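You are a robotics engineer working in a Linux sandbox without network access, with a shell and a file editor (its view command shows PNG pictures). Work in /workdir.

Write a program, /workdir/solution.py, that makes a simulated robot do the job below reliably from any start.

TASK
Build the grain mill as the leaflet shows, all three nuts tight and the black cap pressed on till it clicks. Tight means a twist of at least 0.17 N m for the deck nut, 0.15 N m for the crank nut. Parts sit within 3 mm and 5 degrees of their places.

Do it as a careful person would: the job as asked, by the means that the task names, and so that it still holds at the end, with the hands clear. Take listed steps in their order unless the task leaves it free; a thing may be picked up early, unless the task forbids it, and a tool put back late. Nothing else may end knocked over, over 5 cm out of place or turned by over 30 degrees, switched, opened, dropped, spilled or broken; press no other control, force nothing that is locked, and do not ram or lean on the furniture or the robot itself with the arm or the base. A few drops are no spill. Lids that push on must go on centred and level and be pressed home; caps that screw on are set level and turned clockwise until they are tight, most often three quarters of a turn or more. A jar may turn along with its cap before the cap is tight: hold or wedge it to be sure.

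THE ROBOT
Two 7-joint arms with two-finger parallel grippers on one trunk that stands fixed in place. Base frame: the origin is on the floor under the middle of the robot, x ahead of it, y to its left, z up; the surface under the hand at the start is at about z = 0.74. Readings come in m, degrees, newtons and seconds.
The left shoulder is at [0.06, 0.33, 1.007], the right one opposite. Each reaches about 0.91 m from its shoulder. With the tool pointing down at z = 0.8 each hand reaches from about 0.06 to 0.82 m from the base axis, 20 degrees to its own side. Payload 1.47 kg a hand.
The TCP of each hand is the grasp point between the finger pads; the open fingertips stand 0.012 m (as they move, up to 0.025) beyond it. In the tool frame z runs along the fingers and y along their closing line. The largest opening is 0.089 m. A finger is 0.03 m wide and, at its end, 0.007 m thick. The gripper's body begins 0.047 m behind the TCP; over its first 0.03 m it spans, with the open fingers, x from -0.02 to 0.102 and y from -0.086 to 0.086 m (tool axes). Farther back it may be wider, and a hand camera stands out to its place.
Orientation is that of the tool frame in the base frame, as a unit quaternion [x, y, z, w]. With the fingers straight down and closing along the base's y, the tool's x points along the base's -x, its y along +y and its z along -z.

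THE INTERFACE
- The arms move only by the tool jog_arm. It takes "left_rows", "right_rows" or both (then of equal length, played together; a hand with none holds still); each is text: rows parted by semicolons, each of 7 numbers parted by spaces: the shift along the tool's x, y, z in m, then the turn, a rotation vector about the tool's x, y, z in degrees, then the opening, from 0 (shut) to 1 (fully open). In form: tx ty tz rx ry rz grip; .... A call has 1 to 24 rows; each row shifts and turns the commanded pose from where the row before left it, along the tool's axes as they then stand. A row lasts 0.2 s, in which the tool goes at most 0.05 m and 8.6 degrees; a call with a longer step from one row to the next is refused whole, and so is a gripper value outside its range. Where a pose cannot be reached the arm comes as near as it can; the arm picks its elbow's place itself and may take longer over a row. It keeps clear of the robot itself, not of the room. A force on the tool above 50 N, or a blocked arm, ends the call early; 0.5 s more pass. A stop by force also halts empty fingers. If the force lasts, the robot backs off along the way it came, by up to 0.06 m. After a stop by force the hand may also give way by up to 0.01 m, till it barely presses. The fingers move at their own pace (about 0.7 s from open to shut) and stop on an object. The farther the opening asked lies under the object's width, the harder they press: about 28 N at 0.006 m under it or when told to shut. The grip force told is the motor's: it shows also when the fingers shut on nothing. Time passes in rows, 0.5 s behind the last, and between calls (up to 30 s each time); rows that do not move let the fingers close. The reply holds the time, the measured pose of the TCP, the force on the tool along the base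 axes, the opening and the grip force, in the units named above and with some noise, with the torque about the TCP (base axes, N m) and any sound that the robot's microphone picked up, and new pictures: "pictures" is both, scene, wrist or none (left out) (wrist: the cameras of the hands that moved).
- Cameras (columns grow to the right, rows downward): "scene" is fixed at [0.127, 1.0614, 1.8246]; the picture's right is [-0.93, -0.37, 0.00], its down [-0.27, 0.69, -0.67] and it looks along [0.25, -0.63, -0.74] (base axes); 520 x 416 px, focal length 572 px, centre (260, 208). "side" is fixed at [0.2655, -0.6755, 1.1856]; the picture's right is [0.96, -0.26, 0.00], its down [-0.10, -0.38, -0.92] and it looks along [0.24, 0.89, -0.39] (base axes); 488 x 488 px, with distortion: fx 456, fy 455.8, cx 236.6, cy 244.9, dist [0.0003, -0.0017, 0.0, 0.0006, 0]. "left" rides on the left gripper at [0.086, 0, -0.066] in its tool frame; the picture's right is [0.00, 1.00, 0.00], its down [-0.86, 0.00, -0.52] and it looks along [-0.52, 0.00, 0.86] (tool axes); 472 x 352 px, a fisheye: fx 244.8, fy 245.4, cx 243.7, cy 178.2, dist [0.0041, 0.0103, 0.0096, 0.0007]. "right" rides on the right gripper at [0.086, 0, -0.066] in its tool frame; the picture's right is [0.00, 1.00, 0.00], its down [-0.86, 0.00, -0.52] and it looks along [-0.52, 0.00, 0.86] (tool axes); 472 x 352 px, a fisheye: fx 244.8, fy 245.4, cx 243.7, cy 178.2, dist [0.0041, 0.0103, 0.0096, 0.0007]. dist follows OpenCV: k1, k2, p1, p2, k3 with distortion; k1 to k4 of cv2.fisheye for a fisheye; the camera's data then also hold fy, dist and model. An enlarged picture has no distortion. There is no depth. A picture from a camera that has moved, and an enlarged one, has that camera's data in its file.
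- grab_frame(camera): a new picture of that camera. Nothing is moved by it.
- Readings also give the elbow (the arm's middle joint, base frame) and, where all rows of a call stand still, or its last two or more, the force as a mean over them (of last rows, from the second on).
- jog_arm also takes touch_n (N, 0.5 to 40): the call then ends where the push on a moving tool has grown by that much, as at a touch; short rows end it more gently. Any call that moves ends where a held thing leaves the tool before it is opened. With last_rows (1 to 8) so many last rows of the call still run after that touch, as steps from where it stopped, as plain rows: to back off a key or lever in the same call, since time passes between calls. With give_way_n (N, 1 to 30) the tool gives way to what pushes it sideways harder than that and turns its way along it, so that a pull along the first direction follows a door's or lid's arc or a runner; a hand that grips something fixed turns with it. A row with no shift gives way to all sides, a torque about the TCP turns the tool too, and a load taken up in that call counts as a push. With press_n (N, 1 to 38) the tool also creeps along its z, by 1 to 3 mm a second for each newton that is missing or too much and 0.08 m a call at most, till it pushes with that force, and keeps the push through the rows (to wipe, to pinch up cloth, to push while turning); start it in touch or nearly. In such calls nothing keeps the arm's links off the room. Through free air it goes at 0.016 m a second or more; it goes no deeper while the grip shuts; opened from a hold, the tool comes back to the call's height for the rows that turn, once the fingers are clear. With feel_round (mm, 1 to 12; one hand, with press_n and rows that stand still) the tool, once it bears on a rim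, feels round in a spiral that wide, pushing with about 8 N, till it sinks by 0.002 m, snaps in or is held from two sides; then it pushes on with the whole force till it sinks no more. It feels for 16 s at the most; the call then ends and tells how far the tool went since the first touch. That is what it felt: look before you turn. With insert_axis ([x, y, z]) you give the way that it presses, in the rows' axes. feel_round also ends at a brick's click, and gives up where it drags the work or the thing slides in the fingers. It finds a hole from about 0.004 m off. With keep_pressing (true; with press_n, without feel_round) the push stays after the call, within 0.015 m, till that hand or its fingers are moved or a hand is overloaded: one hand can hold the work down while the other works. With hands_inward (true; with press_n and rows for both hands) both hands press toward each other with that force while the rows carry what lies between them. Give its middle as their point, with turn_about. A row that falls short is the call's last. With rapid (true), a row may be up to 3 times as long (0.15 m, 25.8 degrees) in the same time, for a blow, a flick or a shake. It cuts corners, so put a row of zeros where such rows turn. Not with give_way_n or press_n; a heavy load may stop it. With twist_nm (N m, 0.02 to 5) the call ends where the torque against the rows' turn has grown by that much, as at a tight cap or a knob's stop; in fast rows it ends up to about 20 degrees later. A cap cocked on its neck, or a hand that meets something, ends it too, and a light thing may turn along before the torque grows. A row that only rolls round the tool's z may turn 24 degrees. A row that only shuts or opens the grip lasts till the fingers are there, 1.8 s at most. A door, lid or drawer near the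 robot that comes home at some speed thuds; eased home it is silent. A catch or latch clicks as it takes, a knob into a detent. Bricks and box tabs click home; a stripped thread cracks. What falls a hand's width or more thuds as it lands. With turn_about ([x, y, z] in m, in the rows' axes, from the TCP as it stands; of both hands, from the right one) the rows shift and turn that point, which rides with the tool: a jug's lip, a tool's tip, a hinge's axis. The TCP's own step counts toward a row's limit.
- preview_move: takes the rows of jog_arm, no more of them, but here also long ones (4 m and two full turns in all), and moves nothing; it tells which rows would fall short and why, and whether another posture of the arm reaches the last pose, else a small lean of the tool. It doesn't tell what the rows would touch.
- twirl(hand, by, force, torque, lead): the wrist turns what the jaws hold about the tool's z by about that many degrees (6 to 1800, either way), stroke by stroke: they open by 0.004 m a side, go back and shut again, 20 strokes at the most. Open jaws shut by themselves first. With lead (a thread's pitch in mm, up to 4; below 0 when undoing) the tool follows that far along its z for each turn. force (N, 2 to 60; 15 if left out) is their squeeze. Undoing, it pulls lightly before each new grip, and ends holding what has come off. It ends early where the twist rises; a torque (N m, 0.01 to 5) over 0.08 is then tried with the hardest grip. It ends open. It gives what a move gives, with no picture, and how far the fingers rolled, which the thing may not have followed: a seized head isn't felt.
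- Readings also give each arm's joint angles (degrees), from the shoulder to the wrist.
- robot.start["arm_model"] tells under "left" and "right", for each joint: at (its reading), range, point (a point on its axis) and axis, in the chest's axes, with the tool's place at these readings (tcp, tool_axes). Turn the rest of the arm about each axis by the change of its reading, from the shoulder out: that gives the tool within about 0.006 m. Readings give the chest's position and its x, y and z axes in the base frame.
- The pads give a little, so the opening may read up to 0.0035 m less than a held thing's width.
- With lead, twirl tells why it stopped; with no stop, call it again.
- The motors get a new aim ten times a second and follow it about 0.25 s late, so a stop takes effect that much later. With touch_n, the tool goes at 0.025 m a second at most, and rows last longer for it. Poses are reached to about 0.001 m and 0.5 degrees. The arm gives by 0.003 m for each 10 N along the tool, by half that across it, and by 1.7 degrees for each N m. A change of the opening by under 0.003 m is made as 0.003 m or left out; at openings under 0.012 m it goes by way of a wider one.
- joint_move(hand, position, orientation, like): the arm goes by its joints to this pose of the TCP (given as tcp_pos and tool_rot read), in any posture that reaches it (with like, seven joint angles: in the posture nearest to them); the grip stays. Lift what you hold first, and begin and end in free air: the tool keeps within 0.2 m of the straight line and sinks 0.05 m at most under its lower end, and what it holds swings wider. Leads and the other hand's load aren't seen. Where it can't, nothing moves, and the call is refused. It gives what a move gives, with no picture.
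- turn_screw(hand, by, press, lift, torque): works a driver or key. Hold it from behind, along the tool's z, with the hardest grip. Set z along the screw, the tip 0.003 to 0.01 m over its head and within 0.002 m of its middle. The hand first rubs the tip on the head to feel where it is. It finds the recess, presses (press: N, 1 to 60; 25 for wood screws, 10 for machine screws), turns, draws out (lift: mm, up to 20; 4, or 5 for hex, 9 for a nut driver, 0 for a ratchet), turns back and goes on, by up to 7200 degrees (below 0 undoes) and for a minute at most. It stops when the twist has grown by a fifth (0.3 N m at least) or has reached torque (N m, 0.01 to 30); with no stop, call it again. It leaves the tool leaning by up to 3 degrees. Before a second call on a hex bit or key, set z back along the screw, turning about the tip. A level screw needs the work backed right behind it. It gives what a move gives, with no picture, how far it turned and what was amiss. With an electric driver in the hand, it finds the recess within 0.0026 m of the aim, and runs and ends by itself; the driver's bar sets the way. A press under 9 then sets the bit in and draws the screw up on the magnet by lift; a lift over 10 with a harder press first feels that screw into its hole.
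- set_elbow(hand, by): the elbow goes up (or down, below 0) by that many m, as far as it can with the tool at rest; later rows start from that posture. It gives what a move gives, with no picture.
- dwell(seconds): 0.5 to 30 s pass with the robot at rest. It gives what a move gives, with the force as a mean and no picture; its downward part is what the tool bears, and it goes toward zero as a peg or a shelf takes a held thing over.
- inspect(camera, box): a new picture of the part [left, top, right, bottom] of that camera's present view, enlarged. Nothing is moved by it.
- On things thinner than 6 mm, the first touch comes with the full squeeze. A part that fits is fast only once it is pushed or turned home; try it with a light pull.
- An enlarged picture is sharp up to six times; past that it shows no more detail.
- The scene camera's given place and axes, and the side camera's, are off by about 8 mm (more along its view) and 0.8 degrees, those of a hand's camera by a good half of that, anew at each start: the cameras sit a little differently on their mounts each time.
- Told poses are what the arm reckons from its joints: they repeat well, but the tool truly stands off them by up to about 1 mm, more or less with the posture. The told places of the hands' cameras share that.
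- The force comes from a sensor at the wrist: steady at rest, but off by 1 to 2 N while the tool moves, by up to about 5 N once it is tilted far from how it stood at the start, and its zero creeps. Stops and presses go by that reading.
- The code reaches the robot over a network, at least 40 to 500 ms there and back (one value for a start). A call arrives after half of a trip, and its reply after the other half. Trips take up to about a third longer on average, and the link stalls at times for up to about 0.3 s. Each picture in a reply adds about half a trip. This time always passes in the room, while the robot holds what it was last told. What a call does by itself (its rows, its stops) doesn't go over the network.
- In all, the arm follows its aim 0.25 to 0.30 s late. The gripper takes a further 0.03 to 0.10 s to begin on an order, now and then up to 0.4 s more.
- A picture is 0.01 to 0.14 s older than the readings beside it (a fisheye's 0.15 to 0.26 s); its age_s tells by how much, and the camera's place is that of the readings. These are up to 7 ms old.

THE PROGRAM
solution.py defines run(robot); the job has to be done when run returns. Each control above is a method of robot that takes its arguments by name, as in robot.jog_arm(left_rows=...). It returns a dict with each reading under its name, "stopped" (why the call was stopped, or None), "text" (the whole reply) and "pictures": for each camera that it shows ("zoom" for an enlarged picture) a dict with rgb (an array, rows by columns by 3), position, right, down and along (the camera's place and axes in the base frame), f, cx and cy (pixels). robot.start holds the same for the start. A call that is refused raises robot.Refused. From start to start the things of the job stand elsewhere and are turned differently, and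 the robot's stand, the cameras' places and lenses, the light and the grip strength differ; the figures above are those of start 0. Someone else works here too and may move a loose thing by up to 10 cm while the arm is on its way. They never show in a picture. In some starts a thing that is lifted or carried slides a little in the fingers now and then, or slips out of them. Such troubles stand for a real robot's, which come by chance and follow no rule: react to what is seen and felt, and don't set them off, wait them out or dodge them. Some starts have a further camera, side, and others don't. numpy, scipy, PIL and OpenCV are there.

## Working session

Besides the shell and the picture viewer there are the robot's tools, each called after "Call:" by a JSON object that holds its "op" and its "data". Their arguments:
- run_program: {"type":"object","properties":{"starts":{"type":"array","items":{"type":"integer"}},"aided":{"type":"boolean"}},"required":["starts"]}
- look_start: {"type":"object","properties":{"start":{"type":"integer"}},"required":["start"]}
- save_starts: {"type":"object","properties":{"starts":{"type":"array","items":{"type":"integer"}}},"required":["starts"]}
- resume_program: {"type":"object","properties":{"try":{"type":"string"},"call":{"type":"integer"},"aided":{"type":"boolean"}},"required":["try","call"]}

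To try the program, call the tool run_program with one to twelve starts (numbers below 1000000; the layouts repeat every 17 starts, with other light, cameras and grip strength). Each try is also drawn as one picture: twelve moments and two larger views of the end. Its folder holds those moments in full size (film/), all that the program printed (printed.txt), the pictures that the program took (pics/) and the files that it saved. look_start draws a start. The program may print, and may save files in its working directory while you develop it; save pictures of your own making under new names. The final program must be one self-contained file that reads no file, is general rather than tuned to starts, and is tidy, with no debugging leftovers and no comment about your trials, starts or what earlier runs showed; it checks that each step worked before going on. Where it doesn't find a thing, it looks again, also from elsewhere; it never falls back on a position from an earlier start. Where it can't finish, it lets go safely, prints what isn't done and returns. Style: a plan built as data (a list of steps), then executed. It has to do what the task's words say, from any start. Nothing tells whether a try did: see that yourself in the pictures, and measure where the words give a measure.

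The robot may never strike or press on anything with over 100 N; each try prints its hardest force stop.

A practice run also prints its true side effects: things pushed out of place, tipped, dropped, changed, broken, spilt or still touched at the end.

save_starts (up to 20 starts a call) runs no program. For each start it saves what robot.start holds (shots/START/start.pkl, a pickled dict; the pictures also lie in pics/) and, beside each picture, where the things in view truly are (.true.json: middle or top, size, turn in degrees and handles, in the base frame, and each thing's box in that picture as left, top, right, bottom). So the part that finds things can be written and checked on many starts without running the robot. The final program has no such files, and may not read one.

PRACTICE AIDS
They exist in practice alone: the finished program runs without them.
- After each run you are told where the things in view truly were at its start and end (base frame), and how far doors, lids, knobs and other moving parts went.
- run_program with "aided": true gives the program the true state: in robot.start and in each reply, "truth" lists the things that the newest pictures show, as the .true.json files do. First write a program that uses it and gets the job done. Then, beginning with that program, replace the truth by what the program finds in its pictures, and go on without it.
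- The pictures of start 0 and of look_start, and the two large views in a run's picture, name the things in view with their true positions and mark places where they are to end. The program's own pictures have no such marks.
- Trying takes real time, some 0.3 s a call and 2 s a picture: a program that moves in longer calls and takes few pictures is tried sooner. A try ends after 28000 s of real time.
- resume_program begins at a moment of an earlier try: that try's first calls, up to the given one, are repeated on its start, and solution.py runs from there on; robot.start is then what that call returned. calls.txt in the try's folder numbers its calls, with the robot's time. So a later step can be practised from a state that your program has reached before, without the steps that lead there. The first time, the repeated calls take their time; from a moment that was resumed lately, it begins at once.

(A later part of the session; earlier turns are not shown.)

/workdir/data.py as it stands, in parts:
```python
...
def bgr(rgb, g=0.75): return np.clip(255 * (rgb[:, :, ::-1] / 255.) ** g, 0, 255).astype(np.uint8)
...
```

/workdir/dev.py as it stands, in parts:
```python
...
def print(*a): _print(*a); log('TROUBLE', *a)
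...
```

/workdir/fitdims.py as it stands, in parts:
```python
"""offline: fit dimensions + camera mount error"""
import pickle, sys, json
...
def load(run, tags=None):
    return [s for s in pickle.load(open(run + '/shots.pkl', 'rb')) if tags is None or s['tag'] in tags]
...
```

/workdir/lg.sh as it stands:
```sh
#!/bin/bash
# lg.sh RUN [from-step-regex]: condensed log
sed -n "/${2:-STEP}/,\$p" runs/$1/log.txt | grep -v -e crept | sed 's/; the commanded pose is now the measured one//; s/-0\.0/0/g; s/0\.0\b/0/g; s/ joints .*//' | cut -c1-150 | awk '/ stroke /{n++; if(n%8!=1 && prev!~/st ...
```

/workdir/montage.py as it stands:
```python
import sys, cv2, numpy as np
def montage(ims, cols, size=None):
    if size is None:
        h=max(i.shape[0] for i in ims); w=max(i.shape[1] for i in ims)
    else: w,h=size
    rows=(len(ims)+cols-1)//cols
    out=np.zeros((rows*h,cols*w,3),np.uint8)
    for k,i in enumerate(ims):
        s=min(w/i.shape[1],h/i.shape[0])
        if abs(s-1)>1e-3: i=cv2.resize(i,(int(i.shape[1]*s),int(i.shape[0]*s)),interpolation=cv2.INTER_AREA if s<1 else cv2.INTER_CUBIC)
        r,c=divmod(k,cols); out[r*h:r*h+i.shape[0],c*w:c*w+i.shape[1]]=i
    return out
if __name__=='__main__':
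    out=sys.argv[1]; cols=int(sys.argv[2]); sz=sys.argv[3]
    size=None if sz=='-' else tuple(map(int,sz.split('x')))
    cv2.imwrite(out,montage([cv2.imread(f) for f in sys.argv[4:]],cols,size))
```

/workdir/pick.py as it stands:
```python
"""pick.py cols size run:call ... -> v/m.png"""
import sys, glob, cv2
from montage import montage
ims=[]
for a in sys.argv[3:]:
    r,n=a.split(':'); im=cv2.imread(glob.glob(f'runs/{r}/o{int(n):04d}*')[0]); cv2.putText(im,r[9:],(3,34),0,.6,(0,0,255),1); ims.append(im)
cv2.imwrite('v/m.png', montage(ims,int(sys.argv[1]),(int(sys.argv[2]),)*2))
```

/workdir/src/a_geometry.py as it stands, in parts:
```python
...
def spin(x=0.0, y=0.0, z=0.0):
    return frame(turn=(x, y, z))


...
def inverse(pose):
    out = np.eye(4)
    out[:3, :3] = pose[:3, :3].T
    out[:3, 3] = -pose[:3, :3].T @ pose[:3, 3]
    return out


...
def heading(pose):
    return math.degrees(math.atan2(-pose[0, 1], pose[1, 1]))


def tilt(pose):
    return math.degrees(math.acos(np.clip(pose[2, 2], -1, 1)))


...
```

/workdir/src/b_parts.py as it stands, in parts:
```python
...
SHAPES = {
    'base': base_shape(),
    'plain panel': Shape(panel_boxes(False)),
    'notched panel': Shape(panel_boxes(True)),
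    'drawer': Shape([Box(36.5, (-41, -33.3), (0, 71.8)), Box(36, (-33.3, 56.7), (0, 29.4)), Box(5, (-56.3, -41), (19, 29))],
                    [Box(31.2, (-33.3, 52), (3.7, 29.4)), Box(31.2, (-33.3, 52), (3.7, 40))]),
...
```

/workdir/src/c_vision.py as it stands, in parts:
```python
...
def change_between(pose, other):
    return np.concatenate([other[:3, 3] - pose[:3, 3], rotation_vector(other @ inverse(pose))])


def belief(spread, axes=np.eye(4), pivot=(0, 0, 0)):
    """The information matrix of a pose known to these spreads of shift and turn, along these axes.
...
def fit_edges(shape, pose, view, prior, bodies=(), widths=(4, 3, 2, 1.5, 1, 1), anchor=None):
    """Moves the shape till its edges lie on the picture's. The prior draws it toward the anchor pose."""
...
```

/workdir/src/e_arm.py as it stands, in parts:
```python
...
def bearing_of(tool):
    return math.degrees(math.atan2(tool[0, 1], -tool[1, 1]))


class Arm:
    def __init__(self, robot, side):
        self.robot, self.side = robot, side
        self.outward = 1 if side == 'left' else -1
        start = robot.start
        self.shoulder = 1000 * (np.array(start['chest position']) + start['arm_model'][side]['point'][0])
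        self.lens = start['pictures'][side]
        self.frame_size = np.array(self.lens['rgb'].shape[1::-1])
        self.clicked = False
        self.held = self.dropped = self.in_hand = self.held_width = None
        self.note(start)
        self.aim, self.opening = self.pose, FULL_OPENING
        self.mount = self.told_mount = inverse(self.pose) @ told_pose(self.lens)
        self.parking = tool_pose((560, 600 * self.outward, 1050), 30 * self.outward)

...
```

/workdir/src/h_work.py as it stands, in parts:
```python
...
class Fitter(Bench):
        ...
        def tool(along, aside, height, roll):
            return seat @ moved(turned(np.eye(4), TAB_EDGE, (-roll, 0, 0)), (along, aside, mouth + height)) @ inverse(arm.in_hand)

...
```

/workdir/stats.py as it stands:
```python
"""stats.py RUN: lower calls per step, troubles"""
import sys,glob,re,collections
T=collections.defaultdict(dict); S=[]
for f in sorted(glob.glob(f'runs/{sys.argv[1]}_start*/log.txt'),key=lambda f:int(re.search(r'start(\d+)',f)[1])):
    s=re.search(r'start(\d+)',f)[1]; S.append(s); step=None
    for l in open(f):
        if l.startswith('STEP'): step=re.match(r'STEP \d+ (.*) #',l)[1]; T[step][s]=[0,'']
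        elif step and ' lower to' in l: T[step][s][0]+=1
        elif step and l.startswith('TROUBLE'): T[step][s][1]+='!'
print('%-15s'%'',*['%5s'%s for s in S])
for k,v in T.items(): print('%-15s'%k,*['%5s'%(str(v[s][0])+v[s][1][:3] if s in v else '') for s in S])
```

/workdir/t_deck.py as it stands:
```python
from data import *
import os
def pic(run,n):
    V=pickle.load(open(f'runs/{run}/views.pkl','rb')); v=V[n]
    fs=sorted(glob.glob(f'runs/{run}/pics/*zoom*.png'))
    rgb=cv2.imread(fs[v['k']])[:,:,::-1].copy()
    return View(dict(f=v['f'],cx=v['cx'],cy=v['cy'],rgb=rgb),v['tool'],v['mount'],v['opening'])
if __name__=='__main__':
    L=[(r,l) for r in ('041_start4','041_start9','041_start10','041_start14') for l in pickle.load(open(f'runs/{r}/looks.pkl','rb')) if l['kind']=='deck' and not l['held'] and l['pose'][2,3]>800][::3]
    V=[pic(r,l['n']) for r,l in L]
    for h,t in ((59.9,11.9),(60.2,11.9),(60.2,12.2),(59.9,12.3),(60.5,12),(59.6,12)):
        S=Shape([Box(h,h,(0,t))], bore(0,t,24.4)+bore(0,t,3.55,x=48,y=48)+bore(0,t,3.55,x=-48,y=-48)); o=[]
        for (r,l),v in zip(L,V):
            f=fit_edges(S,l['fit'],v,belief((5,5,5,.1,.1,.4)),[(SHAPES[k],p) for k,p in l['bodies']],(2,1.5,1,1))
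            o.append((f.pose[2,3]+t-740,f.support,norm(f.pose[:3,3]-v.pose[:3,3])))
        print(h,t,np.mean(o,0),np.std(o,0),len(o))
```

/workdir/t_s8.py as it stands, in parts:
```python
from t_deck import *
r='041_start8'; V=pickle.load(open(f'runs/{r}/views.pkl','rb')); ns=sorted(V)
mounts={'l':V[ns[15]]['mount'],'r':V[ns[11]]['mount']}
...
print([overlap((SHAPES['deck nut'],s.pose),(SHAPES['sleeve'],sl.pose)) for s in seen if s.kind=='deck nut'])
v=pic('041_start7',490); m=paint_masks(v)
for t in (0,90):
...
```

```bash
cd /workdir && sed -i 's/STEP \\d+ (/STEP -?\\d+ (/' stats.py && python stats.py 042; python pick.py 4 400 042_start14:90 042_start14:96 042_start14:103 042_start14:108 042_start14:117 042_start14:125 042_start14:136 042_start14:145
```

```text
                    0     1     2     5     7     8    11    12    13    14    15    16
find the parts      0     0     0     0     0     0     0     0     0     0     0     0
move the parts      0     0     0     0     0     0     0     0     0     0     0     0
back panel          1     1     1     2 118!!!     2     1     1     1 109!!!     1     2
left panel          1     1     1     1          2!    23     1     1           1    1!
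right panel         1     1     1     1           1     1     1     1           1     1
drawer              1     1     1     1          1!    1!     1     1           1     1
bridge              1     1     1     1           1     1     1     1           1     1
spindle             1     1     1     1           2     2     1     1           1     1
gap ring            1     1     1     1           1     1     1     1           1     1
cone burr           1     1     1    1!          1!  0!!!     1     1           1     1
deck                3  0!!!     1     2           1           1     1           1    1!
ring burr          1!           1     1           1           1     1           1    1!
front deck nut      1           1     1          1!           1     1           3     1
back deck nut       1           1     1           1           1     1           1     1
hopper              1           1     1           1           1     1           2     1
sleeve              2           2     2           2           2     2           2     2
crank               1           1    1!           1           1     1           1     1
crank nut           1           1     1           1           1     1           1     1
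crank grip          1           1   16!           1           1     1           1     1
cap                 1           1     1           1           1     1           1     1
point the crank     0           0     0           0           0     0           0     0
```

View /workdir/v/m.png

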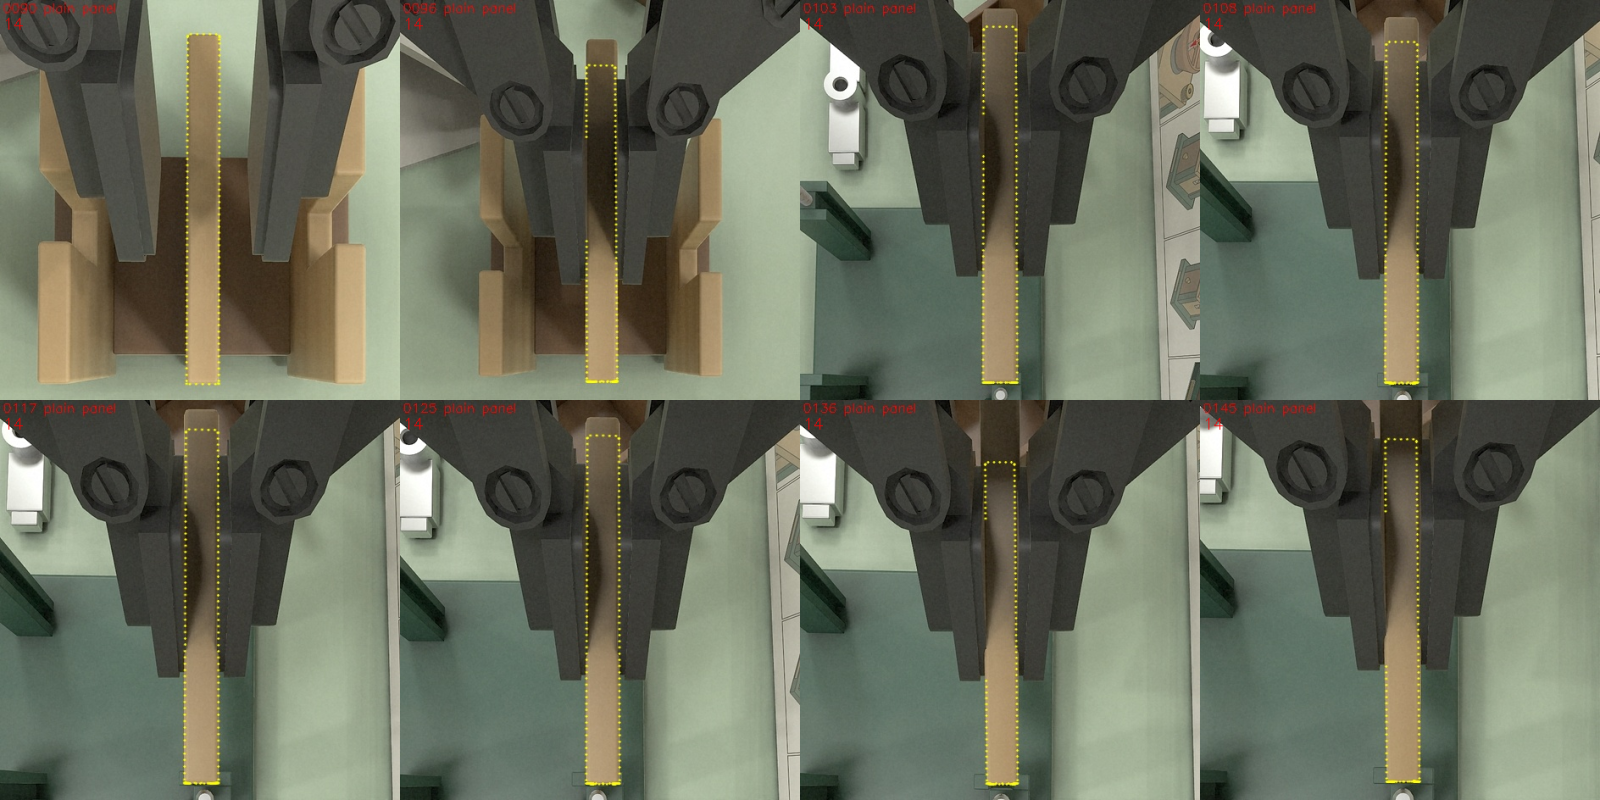

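```bash
cd /workdir && for s in 0 1 2 5 7 8 11 12 13 15 16; do echo == $s; sed -n '/STEP 0/,/STEP 3/p' runs/042_start$s/log.txt | grep -e 'choose' -e 'panel\*' | head -9 | sed 's/look . //; s/ at <.*//; s/ panel//; s/-0\.0/0/g; s/0\.0\b/0/g;s/sup //;s/choose//' | awk '{ if ($0 ~ /lean/) printf "\n%s %s|", $1, $5; else printf " %s", substr($0, index($0,"[")) }'; echo; done
```

```text
== 0

left 0| [0.3 -0.5 1.4 -1.1 0.3 0.5] [0 -0.4 -1.7 -0.9 -0.1 0.1]
left 0| [0.2 -0.2 0 -0.1 0 -0.1] [0.1 0.1 0.1 0.1 -0.2 0]
left 10| [0.2 0 0.1 0.1 0.1 0.3] [0.2 0 0.3 0 -0.3 0]
== 1

left 0| [-0.3 0 0.1 0.3 -0.2 0.5] [0.1 -0.2 1.9 -0.2 0.5 0.1]
left 0| [-0.3 0.2 0.4 0 0 0.2] [-0.2 -0.2 0.4 0.1 0.1 0]
left 20| [0 0.7 -0.4 0.4 0.2 0.3] [0.1 -0.2 0.2 -0.3 0 -0.1]
== 2

left 20| [0.2 -0.3 -0.4 -0.1 -0.1 0.5] [-0.5 0 0.1 0 0.3 -0.1]
left 0| [0.4 -0.3 0.2 -0.1 0.1 0.7] [0.2 0 0 0 -0.3 0.1]
left 30| [0.3 0.4 -0.4 0 0 0.9] [0.9 -0.2 0.3 -0.1 -0.7 0]
== 5

left 0| [0.2 0 -0.3 -0.1 -0.1 0.4] [-0.3 -0.8 -2.7 0.8 0.1 0.1] [-0.1 -1.7 -2.2 -1.5 0.1 -0.2]
left 0| [0 0.2 0 0 0.3 0.1] [0.2 -0.2 0.3 -0.2 -0.2 0.1]
left 0| [0.1 0 0 -0.1 -0.2 0.6]
== 7

left 0| [-0.5 0.4 -0.2 0.1 0.2 -0.5] [0 -0.3 0 -0.2 -0.4 0.1] [0 0.1 0 0.1 0 -0.1] [0.1 0.1 0 0.1 0.1 0] [-0.2 0.2 0.1 0.1 0.1 0] [-0.1 0 0.1 0 0.3 0] [-0.1 0 0.5 0 -0.3 0] [0.5 0.1 0.9 0.1 -0.2 -0.1]
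== 8

left 0| [0.3 0.3 -0.2 0.3 -0.1 0.1] [-0.2 -0.1 0.1 0.1 0.2 0.1] [0.9 -7.2 -11.4 -8.8 -0.8 0]
left 0| [0.1 0 -0.1 0.2 -0.1 0] [0.4 0 -3.8 0 -0.2 0]
left 0| [-3.0 -0.3 -2.8 -0.1 0.2 0.4]
== 11

left 0| [0 2.1 0.4 0.7 0.1 0.7] [-0.5 0.1 0.1 0.1 0 0.2]
left 0| [0.3 1.6 0.2 0.5 0.1 0.7] [0.2 -1.2 0.7 -0.5 -0.1 0.1] [0 0.3 0 0.3 0.1 0] [0.1 0.4 0 0.3 -0.1 0.1] [-0.8 -0.5 0.2 -0.4 0.6 0.1]
== 12

left 10| [-0.3 0.1 0.1 -0.2 -0.3 0.5] [0.1 -0.1 0.2 -0.1 0 -0.3]
left 0| [0 -0.2 0.4 -0.2 -0.1 0.3] [0.1 0.2 0.8 0.1 0.4 -0.1]
left 0| [0 0.2 -0.2 0 -0.1 0.6] [0 0.2 0 0.1 -0.1 -0.1]
== 13

left 20| [0.2 -0.1 -0.2 0.1 0.4 0.1] [-0.4 -0.2 0.3 -0.3 0.4 -0.1]
left 0| [-0.6 0 0.3 -0.1 0.3 0.2] [0.2 0 0.1 0.1 -0.3 0.3]
left 20| [0 -0.1 -0.4 0.1 0 -0.2] [-0.1 -0.1 -0.1 -0.2 0.1 0.1]
== 15

left 10| [0.1 0 0.1 -0.2 -0.4 -0.2] [0.2 -0.2 0.2 -0.2 -0.1 0]
left 0| [0.6 0.1 0 0 0 0.1] [0 -0.3 -0.1 -0.2 -0.1 0.1]
left 10| [-0.1 0.4 0.1 0.2 0 0.1] [0.1 0.1 -0.1 0.1 -0.3 0.1]
== 16

left 10| [-0.5 -1.2 -12.4 -1.1 0.5 0.5] [-0.5 -0.4 0.2 -0.4 0.3 0.2] [0.8 -3.0 -1.8 -2.4 -0.5 -0.1]
left 0|
left 0| [-0.6 0.2 0.1 -0.1 0.1 0.3] [0.1 0 -3.9 0 -0.3 0]
left 10|
```

```bash
cd /workdir && ./lg.sh 042_start7 "STEP 0" | head -16; echo; ./lg.sh 042_start11 "STEP 1" | sed -n 1,46p | cut -c1-100; echo;  ./lg.sh 042_start8 "STEP 1" | sed -n 1,32p | cut -c1-110
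```

```text
STEP 0 back panel #59 cpu 22
  #62 look l plain panel sup 0.74 len 348 d [0.8 -1.0 0.8 -0.2 -0.2 -0.2]
  choose left w 7.80 lean 0 bearing -63 slide 0 at <740.6 370.9 746.8|116.5 0.3>
  #65 look l plain panel sup 0.73 len 346 d [-0.2 -0.4 0.3 0 0 0]
  #67 settle n 2 was [0.3 0.3 -0.4 0.1 -0.2 0.2] is [0.1 -0.5 0.3 -0.1 0.6 -0.4]
  #69 jaws 0 -> 8.1 F [0.3 0.5 0.6]
  #73 look l plain panel* sup 0.66 len 345 d [-0.5 0.4 -0.2 0.1 0.2 -0.5]
  #76 look l base sup 0.67 len 2432 d [-0.1 0.2 0.5 0 -0.1 0]
  #79 look l plain panel* sup 0.66 len 345 d [0 -0.3 0 -0.2 -0.4 0.1]
  #80 settle n 0 was [0.3 0.2 0.1 0.3 -0.2 0] is [0.3 0.2 0.1 0.3 -0.2 0]
  #81 lower to -6.00 at [-1.0 -0.5 74.9] F [-0.3 0.2 0.8] True
  #82 lower to -6.00 at [-0.6 -0.5 74.9] F [-0.1 -0.1 0.6] True
  #84 look l plain panel* sup 0.65 len 345 d [0 0.1 0 0.1 0 -0.1]
  #85 lower to -6.00 at [-0.2 -0.3 75.0] F [-0.1 0.1 0.6] True
  #86 lower to -6.00 at [-1.2 0 74.8] F [0 -0.2 0.5] True
  #87 lower to -6.00 at [0.3 -0.5 75.2] F [-0.3 0.1 1.0] True

STEP 1 left panel #89 cpu 27
  #92 look l notched panel sup 0.73 len 418 d [-0.8 -0.2 1.5 0.2 0.4 0.5]
  choose left w 7.80 lean 0 bearing 92 slide 0 at <703.5 435.3 746.9|92.3 0.1>
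  #95 look l notched panel sup 0.67 len 547 d [0.1 0.8 0.9 0.2 -0.1 0.2]
  #96 settle n 1 was [-0.3 0.4 -0.5 -0.1 0.3 -0.1] is [0 -0.2 -0.6 0.2 0 -0.1]
  #98 jaws 0 -> 8.0 F [-0.3 0.2 0.1]
  #102 look l notched panel* sup 0.66 len 529 d [0.3 1.6 0.2 0.5 0.1 0.7]
  #106 look l base sup 0.67 len 2417 d [0.1 0.1 -0.1 0.1 -0.2 0]
  #109 look l notched panel* sup 0.64 len 549 d [0.2 -1.2 0.7 -0.5 -0.1 0.1]
  #112 settle n 2 was [-0.4 -0.6 0.3 -0.5 0.5 0] is [-0.4 -1.2 -0.3 -0.2 -0.4 0]
  #113 lower to -6.00 at [1.7 1.0 76.6] F [-0.2 -1.1 1.2] True
  #114 lower to -6.00 at [1.8 1.1 76.3] F [0.2 -0.4 0.7] True
  #116 look l notched panel* sup 0.67 len 549 d [0 0.3 0 0.3 0.1 0]
  #117 lower to -6.00 at [1.5 0.8 76.4] F [-0.2 -0.2 0.7] True
  #118 lower to -6.00 at [1.4 0.4 76.6] F [-0.2 -2.3 0.6] True
  #119 lower to -6.00 at [1.5 -0.2 76.5] F [-0.8 -2.8 1.0] True
  #120 lower to -6.00 at [1.3 0.8 76.2] F [0 -2.8 0.8] True
  #121 lower to -6.00 at [1.1 0.5 76.6] F [-0.4 -1.6 1.1] True
  #122 lower to -6.00 at [1.6 0.1 76.1] F [-0.1 -0.3 0.5] True
  #124 look l notched panel* sup 0.67 len 549 d [0.1 0.4 0 0.3 -0.1 0.1]
  #125 lower to -6.00 at [1.2 1.9 76.4] F [-0.3 -0.5 0.9] True
  #126 lower to -6.00 at [1.0 -1.3 77.3] F [-0.3 -1.4 0.8] True
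  #127 lower to -6.00 at [1.2 1.2 76.2] F [-0.3 -0.8 1.1] True
  #128 lower to -6.00 at [1.3 1.0 76.1] F [0.1 -0.2 0.9] True
  #129 lower to -6.00 at [1.1 1.2 76.7] F [0.3 -2.4 -0.6] True
  #130 lower to -6.00 at [0.7 -1.2 77.4] F [0.4 -1.8 -0.6] True
  #131 lower to -6.00 at [0.9 1.9 76.3] F [-0.3 -2.9 -0.1] True
  #132 lower to -6.00 at [0.7 2.0 76.5] F [-0.4 -2.6 0.8] True
  #134 look l notched panel* sup 0.67 len 324 d [-0.8 -0.5 0.2 -0.4 0.6 0.1]
  #135 lower to -6.00 at [1.7 0.4 76.3] F [-0.7 -2.5 0.3] True
  #136 lower to -6.00 at [1.6 0 76.0] F [0.5 -3.6 0] True
  #137 lower to -6.00 at [1.5 1.1 76.5] F [-0.5 -1.5 0.3] True
  #138 lower to -6.00 at [2.1 -0.6 75.8] F [0.7 -2.2 0.6] True
  #139 lower to -6.00 at [2.1 0.7 75.9] F [-0.5 -2.5 1.3] True
  #140 lower to -6.00 at [2.0 0.4 75.6] F [0 -1.4 1.0] True
  #142 look l notched panel* sup 0.69 len 330 d [0.1 1.0 0.1 0.8 -0.1 0]
  #144 lower to -6.00 at [2.7 -0.4 2.4] F [0.1 -0.1 1.5] True
  #146 jaws 15.0 -> 15.2 F [-0.1 0.3 0.2]
  #150 look l base sup 0.66 len 2516 d [0.4 -0.2 0.4 0 -0.1 0.1]
  #151 look l notched panel sup 0.71 len 403 d [0.4 -0.2 0.1 -0.3 -0.2 -0.2]
  CHECKED left panel <-0.4 0.3 0.1|89.8 0.3>
STEP 2 right panel #151 cpu 31
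  #154 look l notched panel sup 0.65 len 513 d [-1.0 0 0.5 0.2 0.1 0.5]
  choose left w 85.60 lean 10 bearing 2 slide 39 at <775.3 437.8 746.2|92.3 0.1>
  #157 look l notched panel sup 0.64 len 511 d [-0.3 0.1 0 0.2 0.2 0]
  #159 settle n 2 was [0.4 0 -0.4 -0.3 -0.2 -0.1] is [0.2 -0.6 -0.2 0 0.2 -0.2]

STEP 1 left panel #89 cpu 28
  #92 look l notched panel sup 0.73 len 417 d [-0.5 0.1 0.3 -0.2 0.3 -0.2]
  choose left w 7.80 lean 0 bearing -79 slide 0 at <670.9 360 746.8|100.5 0.2>
  #95 look l notched panel sup 0.72 len 378 d [-0.1 -0.1 -0.1 -0.1 0 0]
  #95 settle n 0 was [0.2 -0.2 0.1 0.1 0 -0.1] is [0.2 -0.2 0.1 0.1 0 -0.1]
  #97 jaws 0 -> 8.1 F [-0.1 0.2 0]
  #101 look l notched panel* sup 0.70 len 360 d [0.1 0 -0.1 0.2 -0.1 0]
  #104 look l base sup 0.71 len 2208 d [0.2 0.8 -0.5 0.2 0.1 0]
  #107 look l notched panel* sup 0.71 len 361 d [0.4 0 -3.8 0 -0.2 0]
  #108 settle n 0 was [0.2 0.2 0.2 0.2 0.3 0] is [0.2 0.2 0.2 0.2 0.3 0]
  #110 lower to -6.00 at [-0.1 0.2 0.5] F [-0.5 0.3 0.7] True
  #112 jaws 15.1 -> 15.1 F [-0.3 -0.1 -0.1]
  #116 look l base sup 0.66 len 2439 d [0 0.2 -0.3 0.1 0 0]
  #117 look l notched panel sup 0.73 len 280 d [1.2 0.5 4.0 0 -0.4 0]
TROUBLE fit the left panel: the left panel is not all the way down
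  #120 look l notched panel sup 0.72 len 270 d [1.1 -0.4 0.2 -0.1 0.2 0]
  choose left w 7.80 lean 0 bearing 3 slide 0 at <597.9 79.6 762.6|3.1 0.2>
  #123 look l notched panel sup 0.70 len 225 d [0.6 0.1 -0.7 0 -0.1 0]
  #125 settle n 2 was [-0.5 0.3 0.8 -0.1 0 0.4] is [-0.3 0.1 -0.2 0 0.1 0.4]
  #127 jaws 0 -> 8.1 F [-0.1 -1.0 -0.2]
  #131 look l notched panel* sup 0.71 len 358 d [-3.0 -0.3 -2.8 -0.1 0.2 0.4]
  #134 look l base sup 0.71 len 2204 d [0.2 -0.2 -0.5 0.2 0 0]
  #137 look l notched panel* sup 0.70 len 358 d [-0.1 0.2 0.1 0.2 0.1 0]
  #140 settle n 2 was [0.5 0.1 0 0 -0.3 0.1] is [-0.7 0.2 -0.1 0.1 0.4 0.1]
  #142 lower to -6.00 at [-0.4 0.4 1.5] F [0.3 -0.4 0.5] True
  #144 jaws 15.1 -> 15.1 F [0.2 -0.3 0]
  #148 look l base sup 0.64 len 2522 d [-0.2 0.3 -0.2 0.1 0 0.1]
  #149 look l notched panel sup 0.73 len 420 d [-1.5 0.1 -0.5 -0.1 0.6 -0.1]
  CHECKED left panel <-0.2 -1.4 -0.5|89.9 0.6>
STEP 2 right panel #149 cpu 33
  #152 look l notched panel sup 0.73 len 412 d [-0.4 -0.5 -0.2 -0.2 0.3 -0.2]
  choose left w 7.80 lean 0 bearing -79 slide 0 at <741.8 372.9 746.6|100.5 0.2>
```

```bash
cd /workdir && python pick.py 4 400 042_start7:65 042_start7:76 042_start7:79 042_start7:84 042_start11:95 042_start11:102 042_start11:116 042_start8:117; ./lg.sh 042_start7 "STEP 0" | sed -n 17,64p | grep lower | awk '{printf "%s %s %s|", $6,$7,$8}'
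```

```text
[0.9 -0.5 74.7]|[-0.4 -0.4 75.1]|[0.3 -1.2 74.8]|[-0.5 1.7 74.9]|[-1.4 -2.5 74.9]|[1.5 0.4 75.0]|[-2.1 0.4 75.0]|[0.5 -2.1 74.9]|[0.7 1.0 74.7]|[-1.8 -0.9 74.9]|[0.5 -0.6 74.9]|[-1.2 0.8 75.1]|[-0.4 -1.8 74.7]|[0.8 0.6 74.6]|[-1.5 -0.9 74.7]|[1.1 -1.3 74.7]|[-0.7 0.9 74.5]|[-0.9 -1.8 74.8]|[1.4 0.6 74.4]|[-2.0 0.7 74.6]|[0.6 -2.6 74.6]|[-1.1 1.0 75.0]|[-1.9 -1.2 75.1]|[1.8 -1.0 74.6]|[-1.4 1.6 74.7]|[-0.7 -2.1 74.7]|[1.9 1.0 74.8]|[-2.1 -0.1 75.6]|[1.0 -2.7 75.5]|[0.4 2.5 75.4]|[-2.5 -2.8 75.4]|[1.8 -0.1 75.4]|[-1.8 0.8 75.1]|[0.1 0.3 -0.1]|
```

View /workdir/v/m.png

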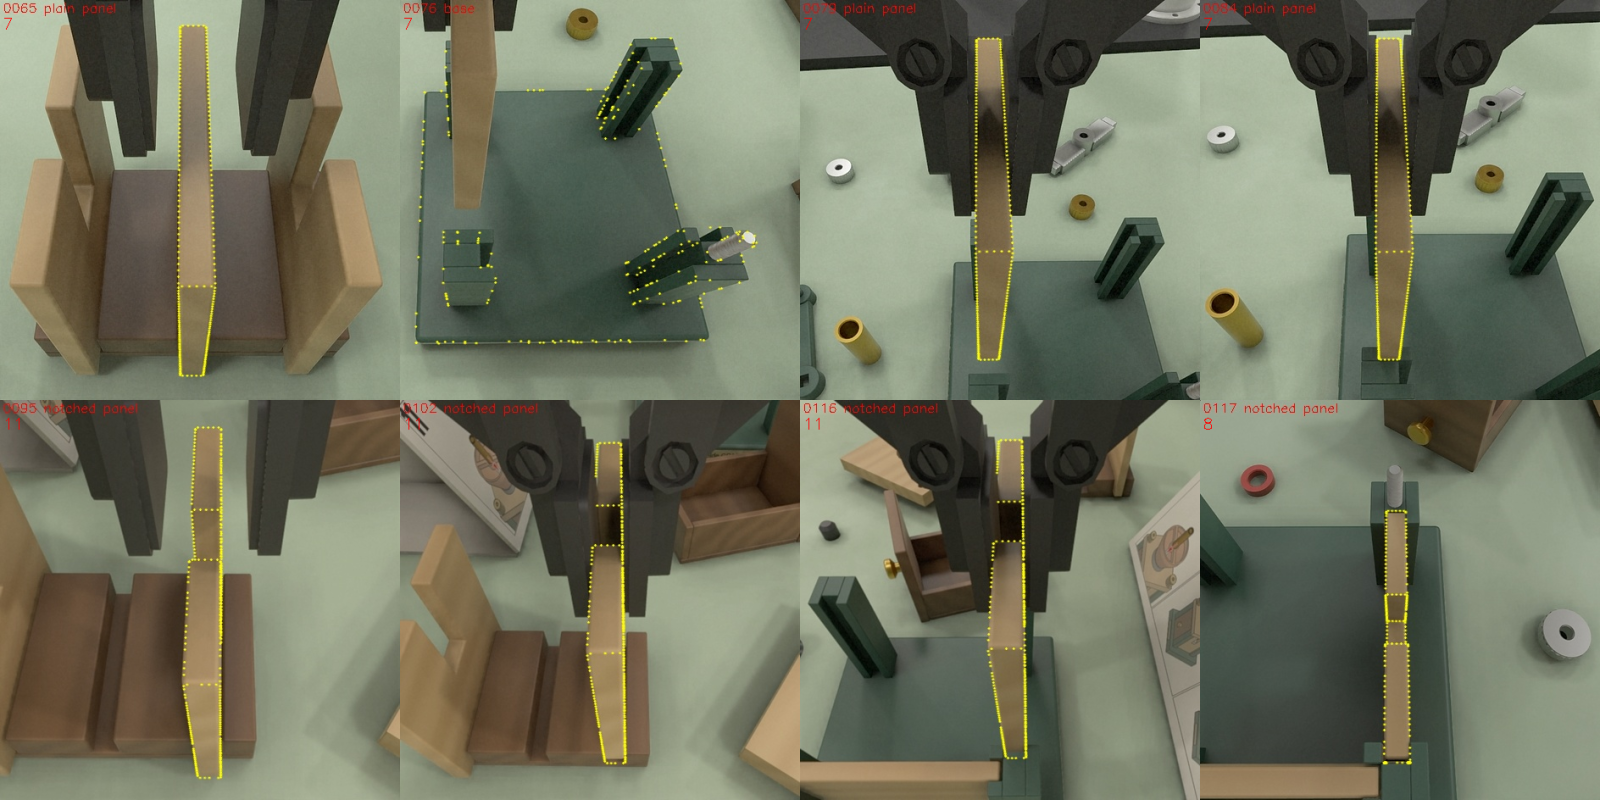

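```bash
cd /workdir && cat > t_x.py <<'E'
from t_deck import *
for r in ('041_start7','042_start7','042_start11'):
    L=pickle.load(open(f'runs/{r}/looks.pkl','rb')); V=pickle.load(open(f'runs/{r}/views.pkl','rb'))
    st=pickle.load(open(f'runs/{r}/state_0.pkl','rb')); a=st['arms'][0]
    print(r,'mount err',change_between(a['told_mount'],a['mount']),'base',st['mill']['base'][1][:3,3],heading(st['mill']['base'][1]))
    for l in L[:9 if '11' not in r else 13]:
        t=V[l['n']]['tool']; f=l['fit']
        if l['held']: 
            h=inverse(t)@f; print('  ',l['n'],'held',h[:3,3],'normal in tool',np.degrees(h[:3,1][[0,2]]),'swing',round(float(np.degrees(h[0,2])),2))
        elif l['kind']=='base': print('  ',l['n'],'base',f[:3,3],round(heading(f),2),round(tilt(f),2),'tool',t[:3,3],round(bearing_of(t),1),round(180-tilt(t)))
ims=[cv2.resize(bgr(pic('042_start7',n).rgb,.6)[::-1,::-1][330:472,160:302],(500,500),interpolation=cv2.INTER_CUBIC) for n in (84,92,100)]
cv2.imwrite('v/m.png',montage(ims,3,(500,500)))
E
python t_x.py; grep -n "look" runs/042_start7/log.txt | sed -n 5,12p
```

```text
041_start7 mount err [-1.91  3.23  5.34  0.29  0.18  0.46] base [590.23  62.21 740.  ] -4.257113587682103
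   71 held [ 1.93 -0.05 73.92] normal in tool [-0.17 -0.08] swing -0.58
   74 base [590.54  62.69 740.  ] -4.26 0.18 tool [593.4 109.8 952.1] -4.3 1
   77 held [ 0.1  -0.2  77.62] normal in tool [-0.01  0.11] swing 0.25
   87 base [590.18  62.35 740.01] -4.24 0.17 tool [593.1 110.2 886. ] -4.2 0
042_start7 mount err [-1.84  3.29  5.32  0.31  0.18  0.42] base [590.05  62.14 740.  ] 175.75461933834347
   73 held [-0.13 -0.31 75.84] normal in tool [-0.09  0.2 ] swing 0.26
   76 base [589.96  62.36 740.49] 175.8 0.13 tool [586.5  13.9 953.6] -4.2 1
   79 held [-0.22 -0.23 75.83] normal in tool [0.04 0.19] swing -0.06
   84 held [-0.29 -0.41 75.86] normal in tool [-0.07  0.27] swing -0.01
   92 held [-0.07 -0.42 75.88] normal in tool [-0.08  0.28] swing -0.01
   100 held [-0.27 -0.47 75.75] normal in tool [-0.09  0.31] swing 0.06
   108 held [-0.38 -0.59 75.65] normal in tool [-0.1   0.43] swing 0.34
042_start11 mount err [ 0.56 -5.39  4.04 -0.18  0.39 -0.23] base [629.45 124.52 740.  ] -178.43539366404113
   72 held [ 0.85  0.12 74.56] normal in tool [-0.98 -0.21] swing -0.56
   75 base [629.85 124.77 740.7 ] -178.37 0.15 tool [632.8  76.1 951.7] 1.0 1
   78 held [ 0.39  0.13 74.49] normal in tool [-1.02 -0.23] swing -0.6
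   88 base [629.39 124.34 740.77] -178.4 0.07 tool [590.7  76.2 889.7] 0.7 0
   102 held [ 1.62 -0.01 74.5 ] normal in tool [-0.91 -0.2 ] swing -0.31
   106 base [629.48 124.4  739.94] -178.42 0.18 tool [675.3 126.3 953.1] -89.4 1
   109 held [ 2.83 -0.08 73.84] normal in tool [-0.97 -0.27] swing -0.77
   116 held [ 2.55  0.07 73.81] normal in tool [-0.9  -0.12] swing -0.49
16:  #79 look l plain panel* sup 0.66 len 345 d [0.0 -0.3 0.0 -0.2 -0.4 0.1]
20:  #84 look l plain panel* sup 0.65 len 345 d [-0.0 0.1 -0.0 0.1 0.0 -0.1]
27:  #92 look l plain panel* sup 0.65 len 345 d [0.1 0.1 -0.0 0.1 0.1 -0.0]
34:  #100 look l plain panel* sup 0.65 len 343 d [-0.2 0.2 0.1 0.1 0.1 -0.0]
41:  #108 look l plain panel* sup 0.66 len 343 d [-0.1 -0.0 0.1 0.0 0.3 0.0]
48:  #116 look l plain panel* sup 0.65 len 343 d [-0.1 0.0 0.5 -0.0 -0.3 -0.0]
56:  #124 look l plain panel* sup 0.65 len 343 d [0.5 0.1 0.9 0.1 -0.2 -0.1]
63:  #132 look l plain panel* sup 0.65 len 343 d [-0.1 -0.1 0.5 -0.1 -0.2 0.1]
```

```bash
cd /workdir && cat > t_x.py <<'E'
from t_deck import *
ims=[]
S=SHAPES['base']
for r in ['042_start%d'%n for n in (7,0,1,2,5,8,11,12,13,14,15,16)]:
    V=pickle.load(open(f'runs/{r}/views.pkl','rb')); ns=sorted(V)[8:16]
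    st=pickle.load(open(f'runs/{r}/state_0.pkl','rb')); B=st['mill']['base'][1]; M=[a['mount'] for a in st['arms']]
    out=[]
    for i,n in enumerate(ns):
        v=pic(r,n); v.pose=v.tool@M[1-i//4]
        out.append([fit_edges(S,B@spin(z=t),v,belief([2,2,2,.3,.3,.5]),widths=(2,1.5,1,1)).support for t in (0,90,180,270)])
        if r.endswith('t7'): ims.append(bgr(v.rgb,.6)[::-1,::-1].copy())
    out=np.array(out); print(r,out.mean(0),(out[:,0]-out[:,2])*100,flush=True)
cv2.imwrite('v/m.png',montage(ims,4,(360,360)))
E
python t_x.py
```

```text
042_start7 [0.56 0.5  0.62 0.5 ] [-4.46 -8.62 -8.89 -6.18 -5.61 -6.46 -8.34 -3.08]
042_start0 [0.63 0.5  0.56 0.5 ] [6.97 9.7  7.61 4.57 6.42 7.52 9.65 3.02]
042_start1 [0.63 0.51 0.57 0.52] [5.55 6.5  7.41 5.84 4.93 5.81 8.42 2.58]
042_start2 [0.63 0.51 0.56 0.51] [ 5.54  9.6  10.34  3.91  4.63  6.9   9.04  3.1 ]
042_start5 [0.62 0.51 0.56 0.51] [5.34 8.96 7.01 5.53 5.05 8.07 9.4  4.43]
042_start8 [0.62 0.49 0.55 0.49] [ 5.24  8.33 10.94  3.98  4.15  7.45  9.49  4.23]
042_start11 [0.63 0.51 0.56 0.52] [2.79 7.55 6.5  5.13 6.66 7.55 8.31 5.85]
042_start12 [0.61 0.49 0.55 0.49] [6.5  8.87 8.48 3.74 3.8  6.67 8.85 5.11]
042_start13 [0.6  0.47 0.52 0.47] [6.17 8.44 9.05 5.19 8.02 7.05 9.41 3.21]
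042_start14 [0.63 0.49 0.54 0.48] [ 6.76 12.06 15.49  5.55  8.33  7.7  10.14  3.34]
042_start15 [0.61 0.5  0.55 0.49] [4.88 6.98 9.53 4.37 6.22 7.15 9.5  3.85]
042_start16 [0.62 0.5  0.56 0.5 ] [6.27 5.95 7.45 4.9  4.59 6.6  8.78 5.3 ]
```

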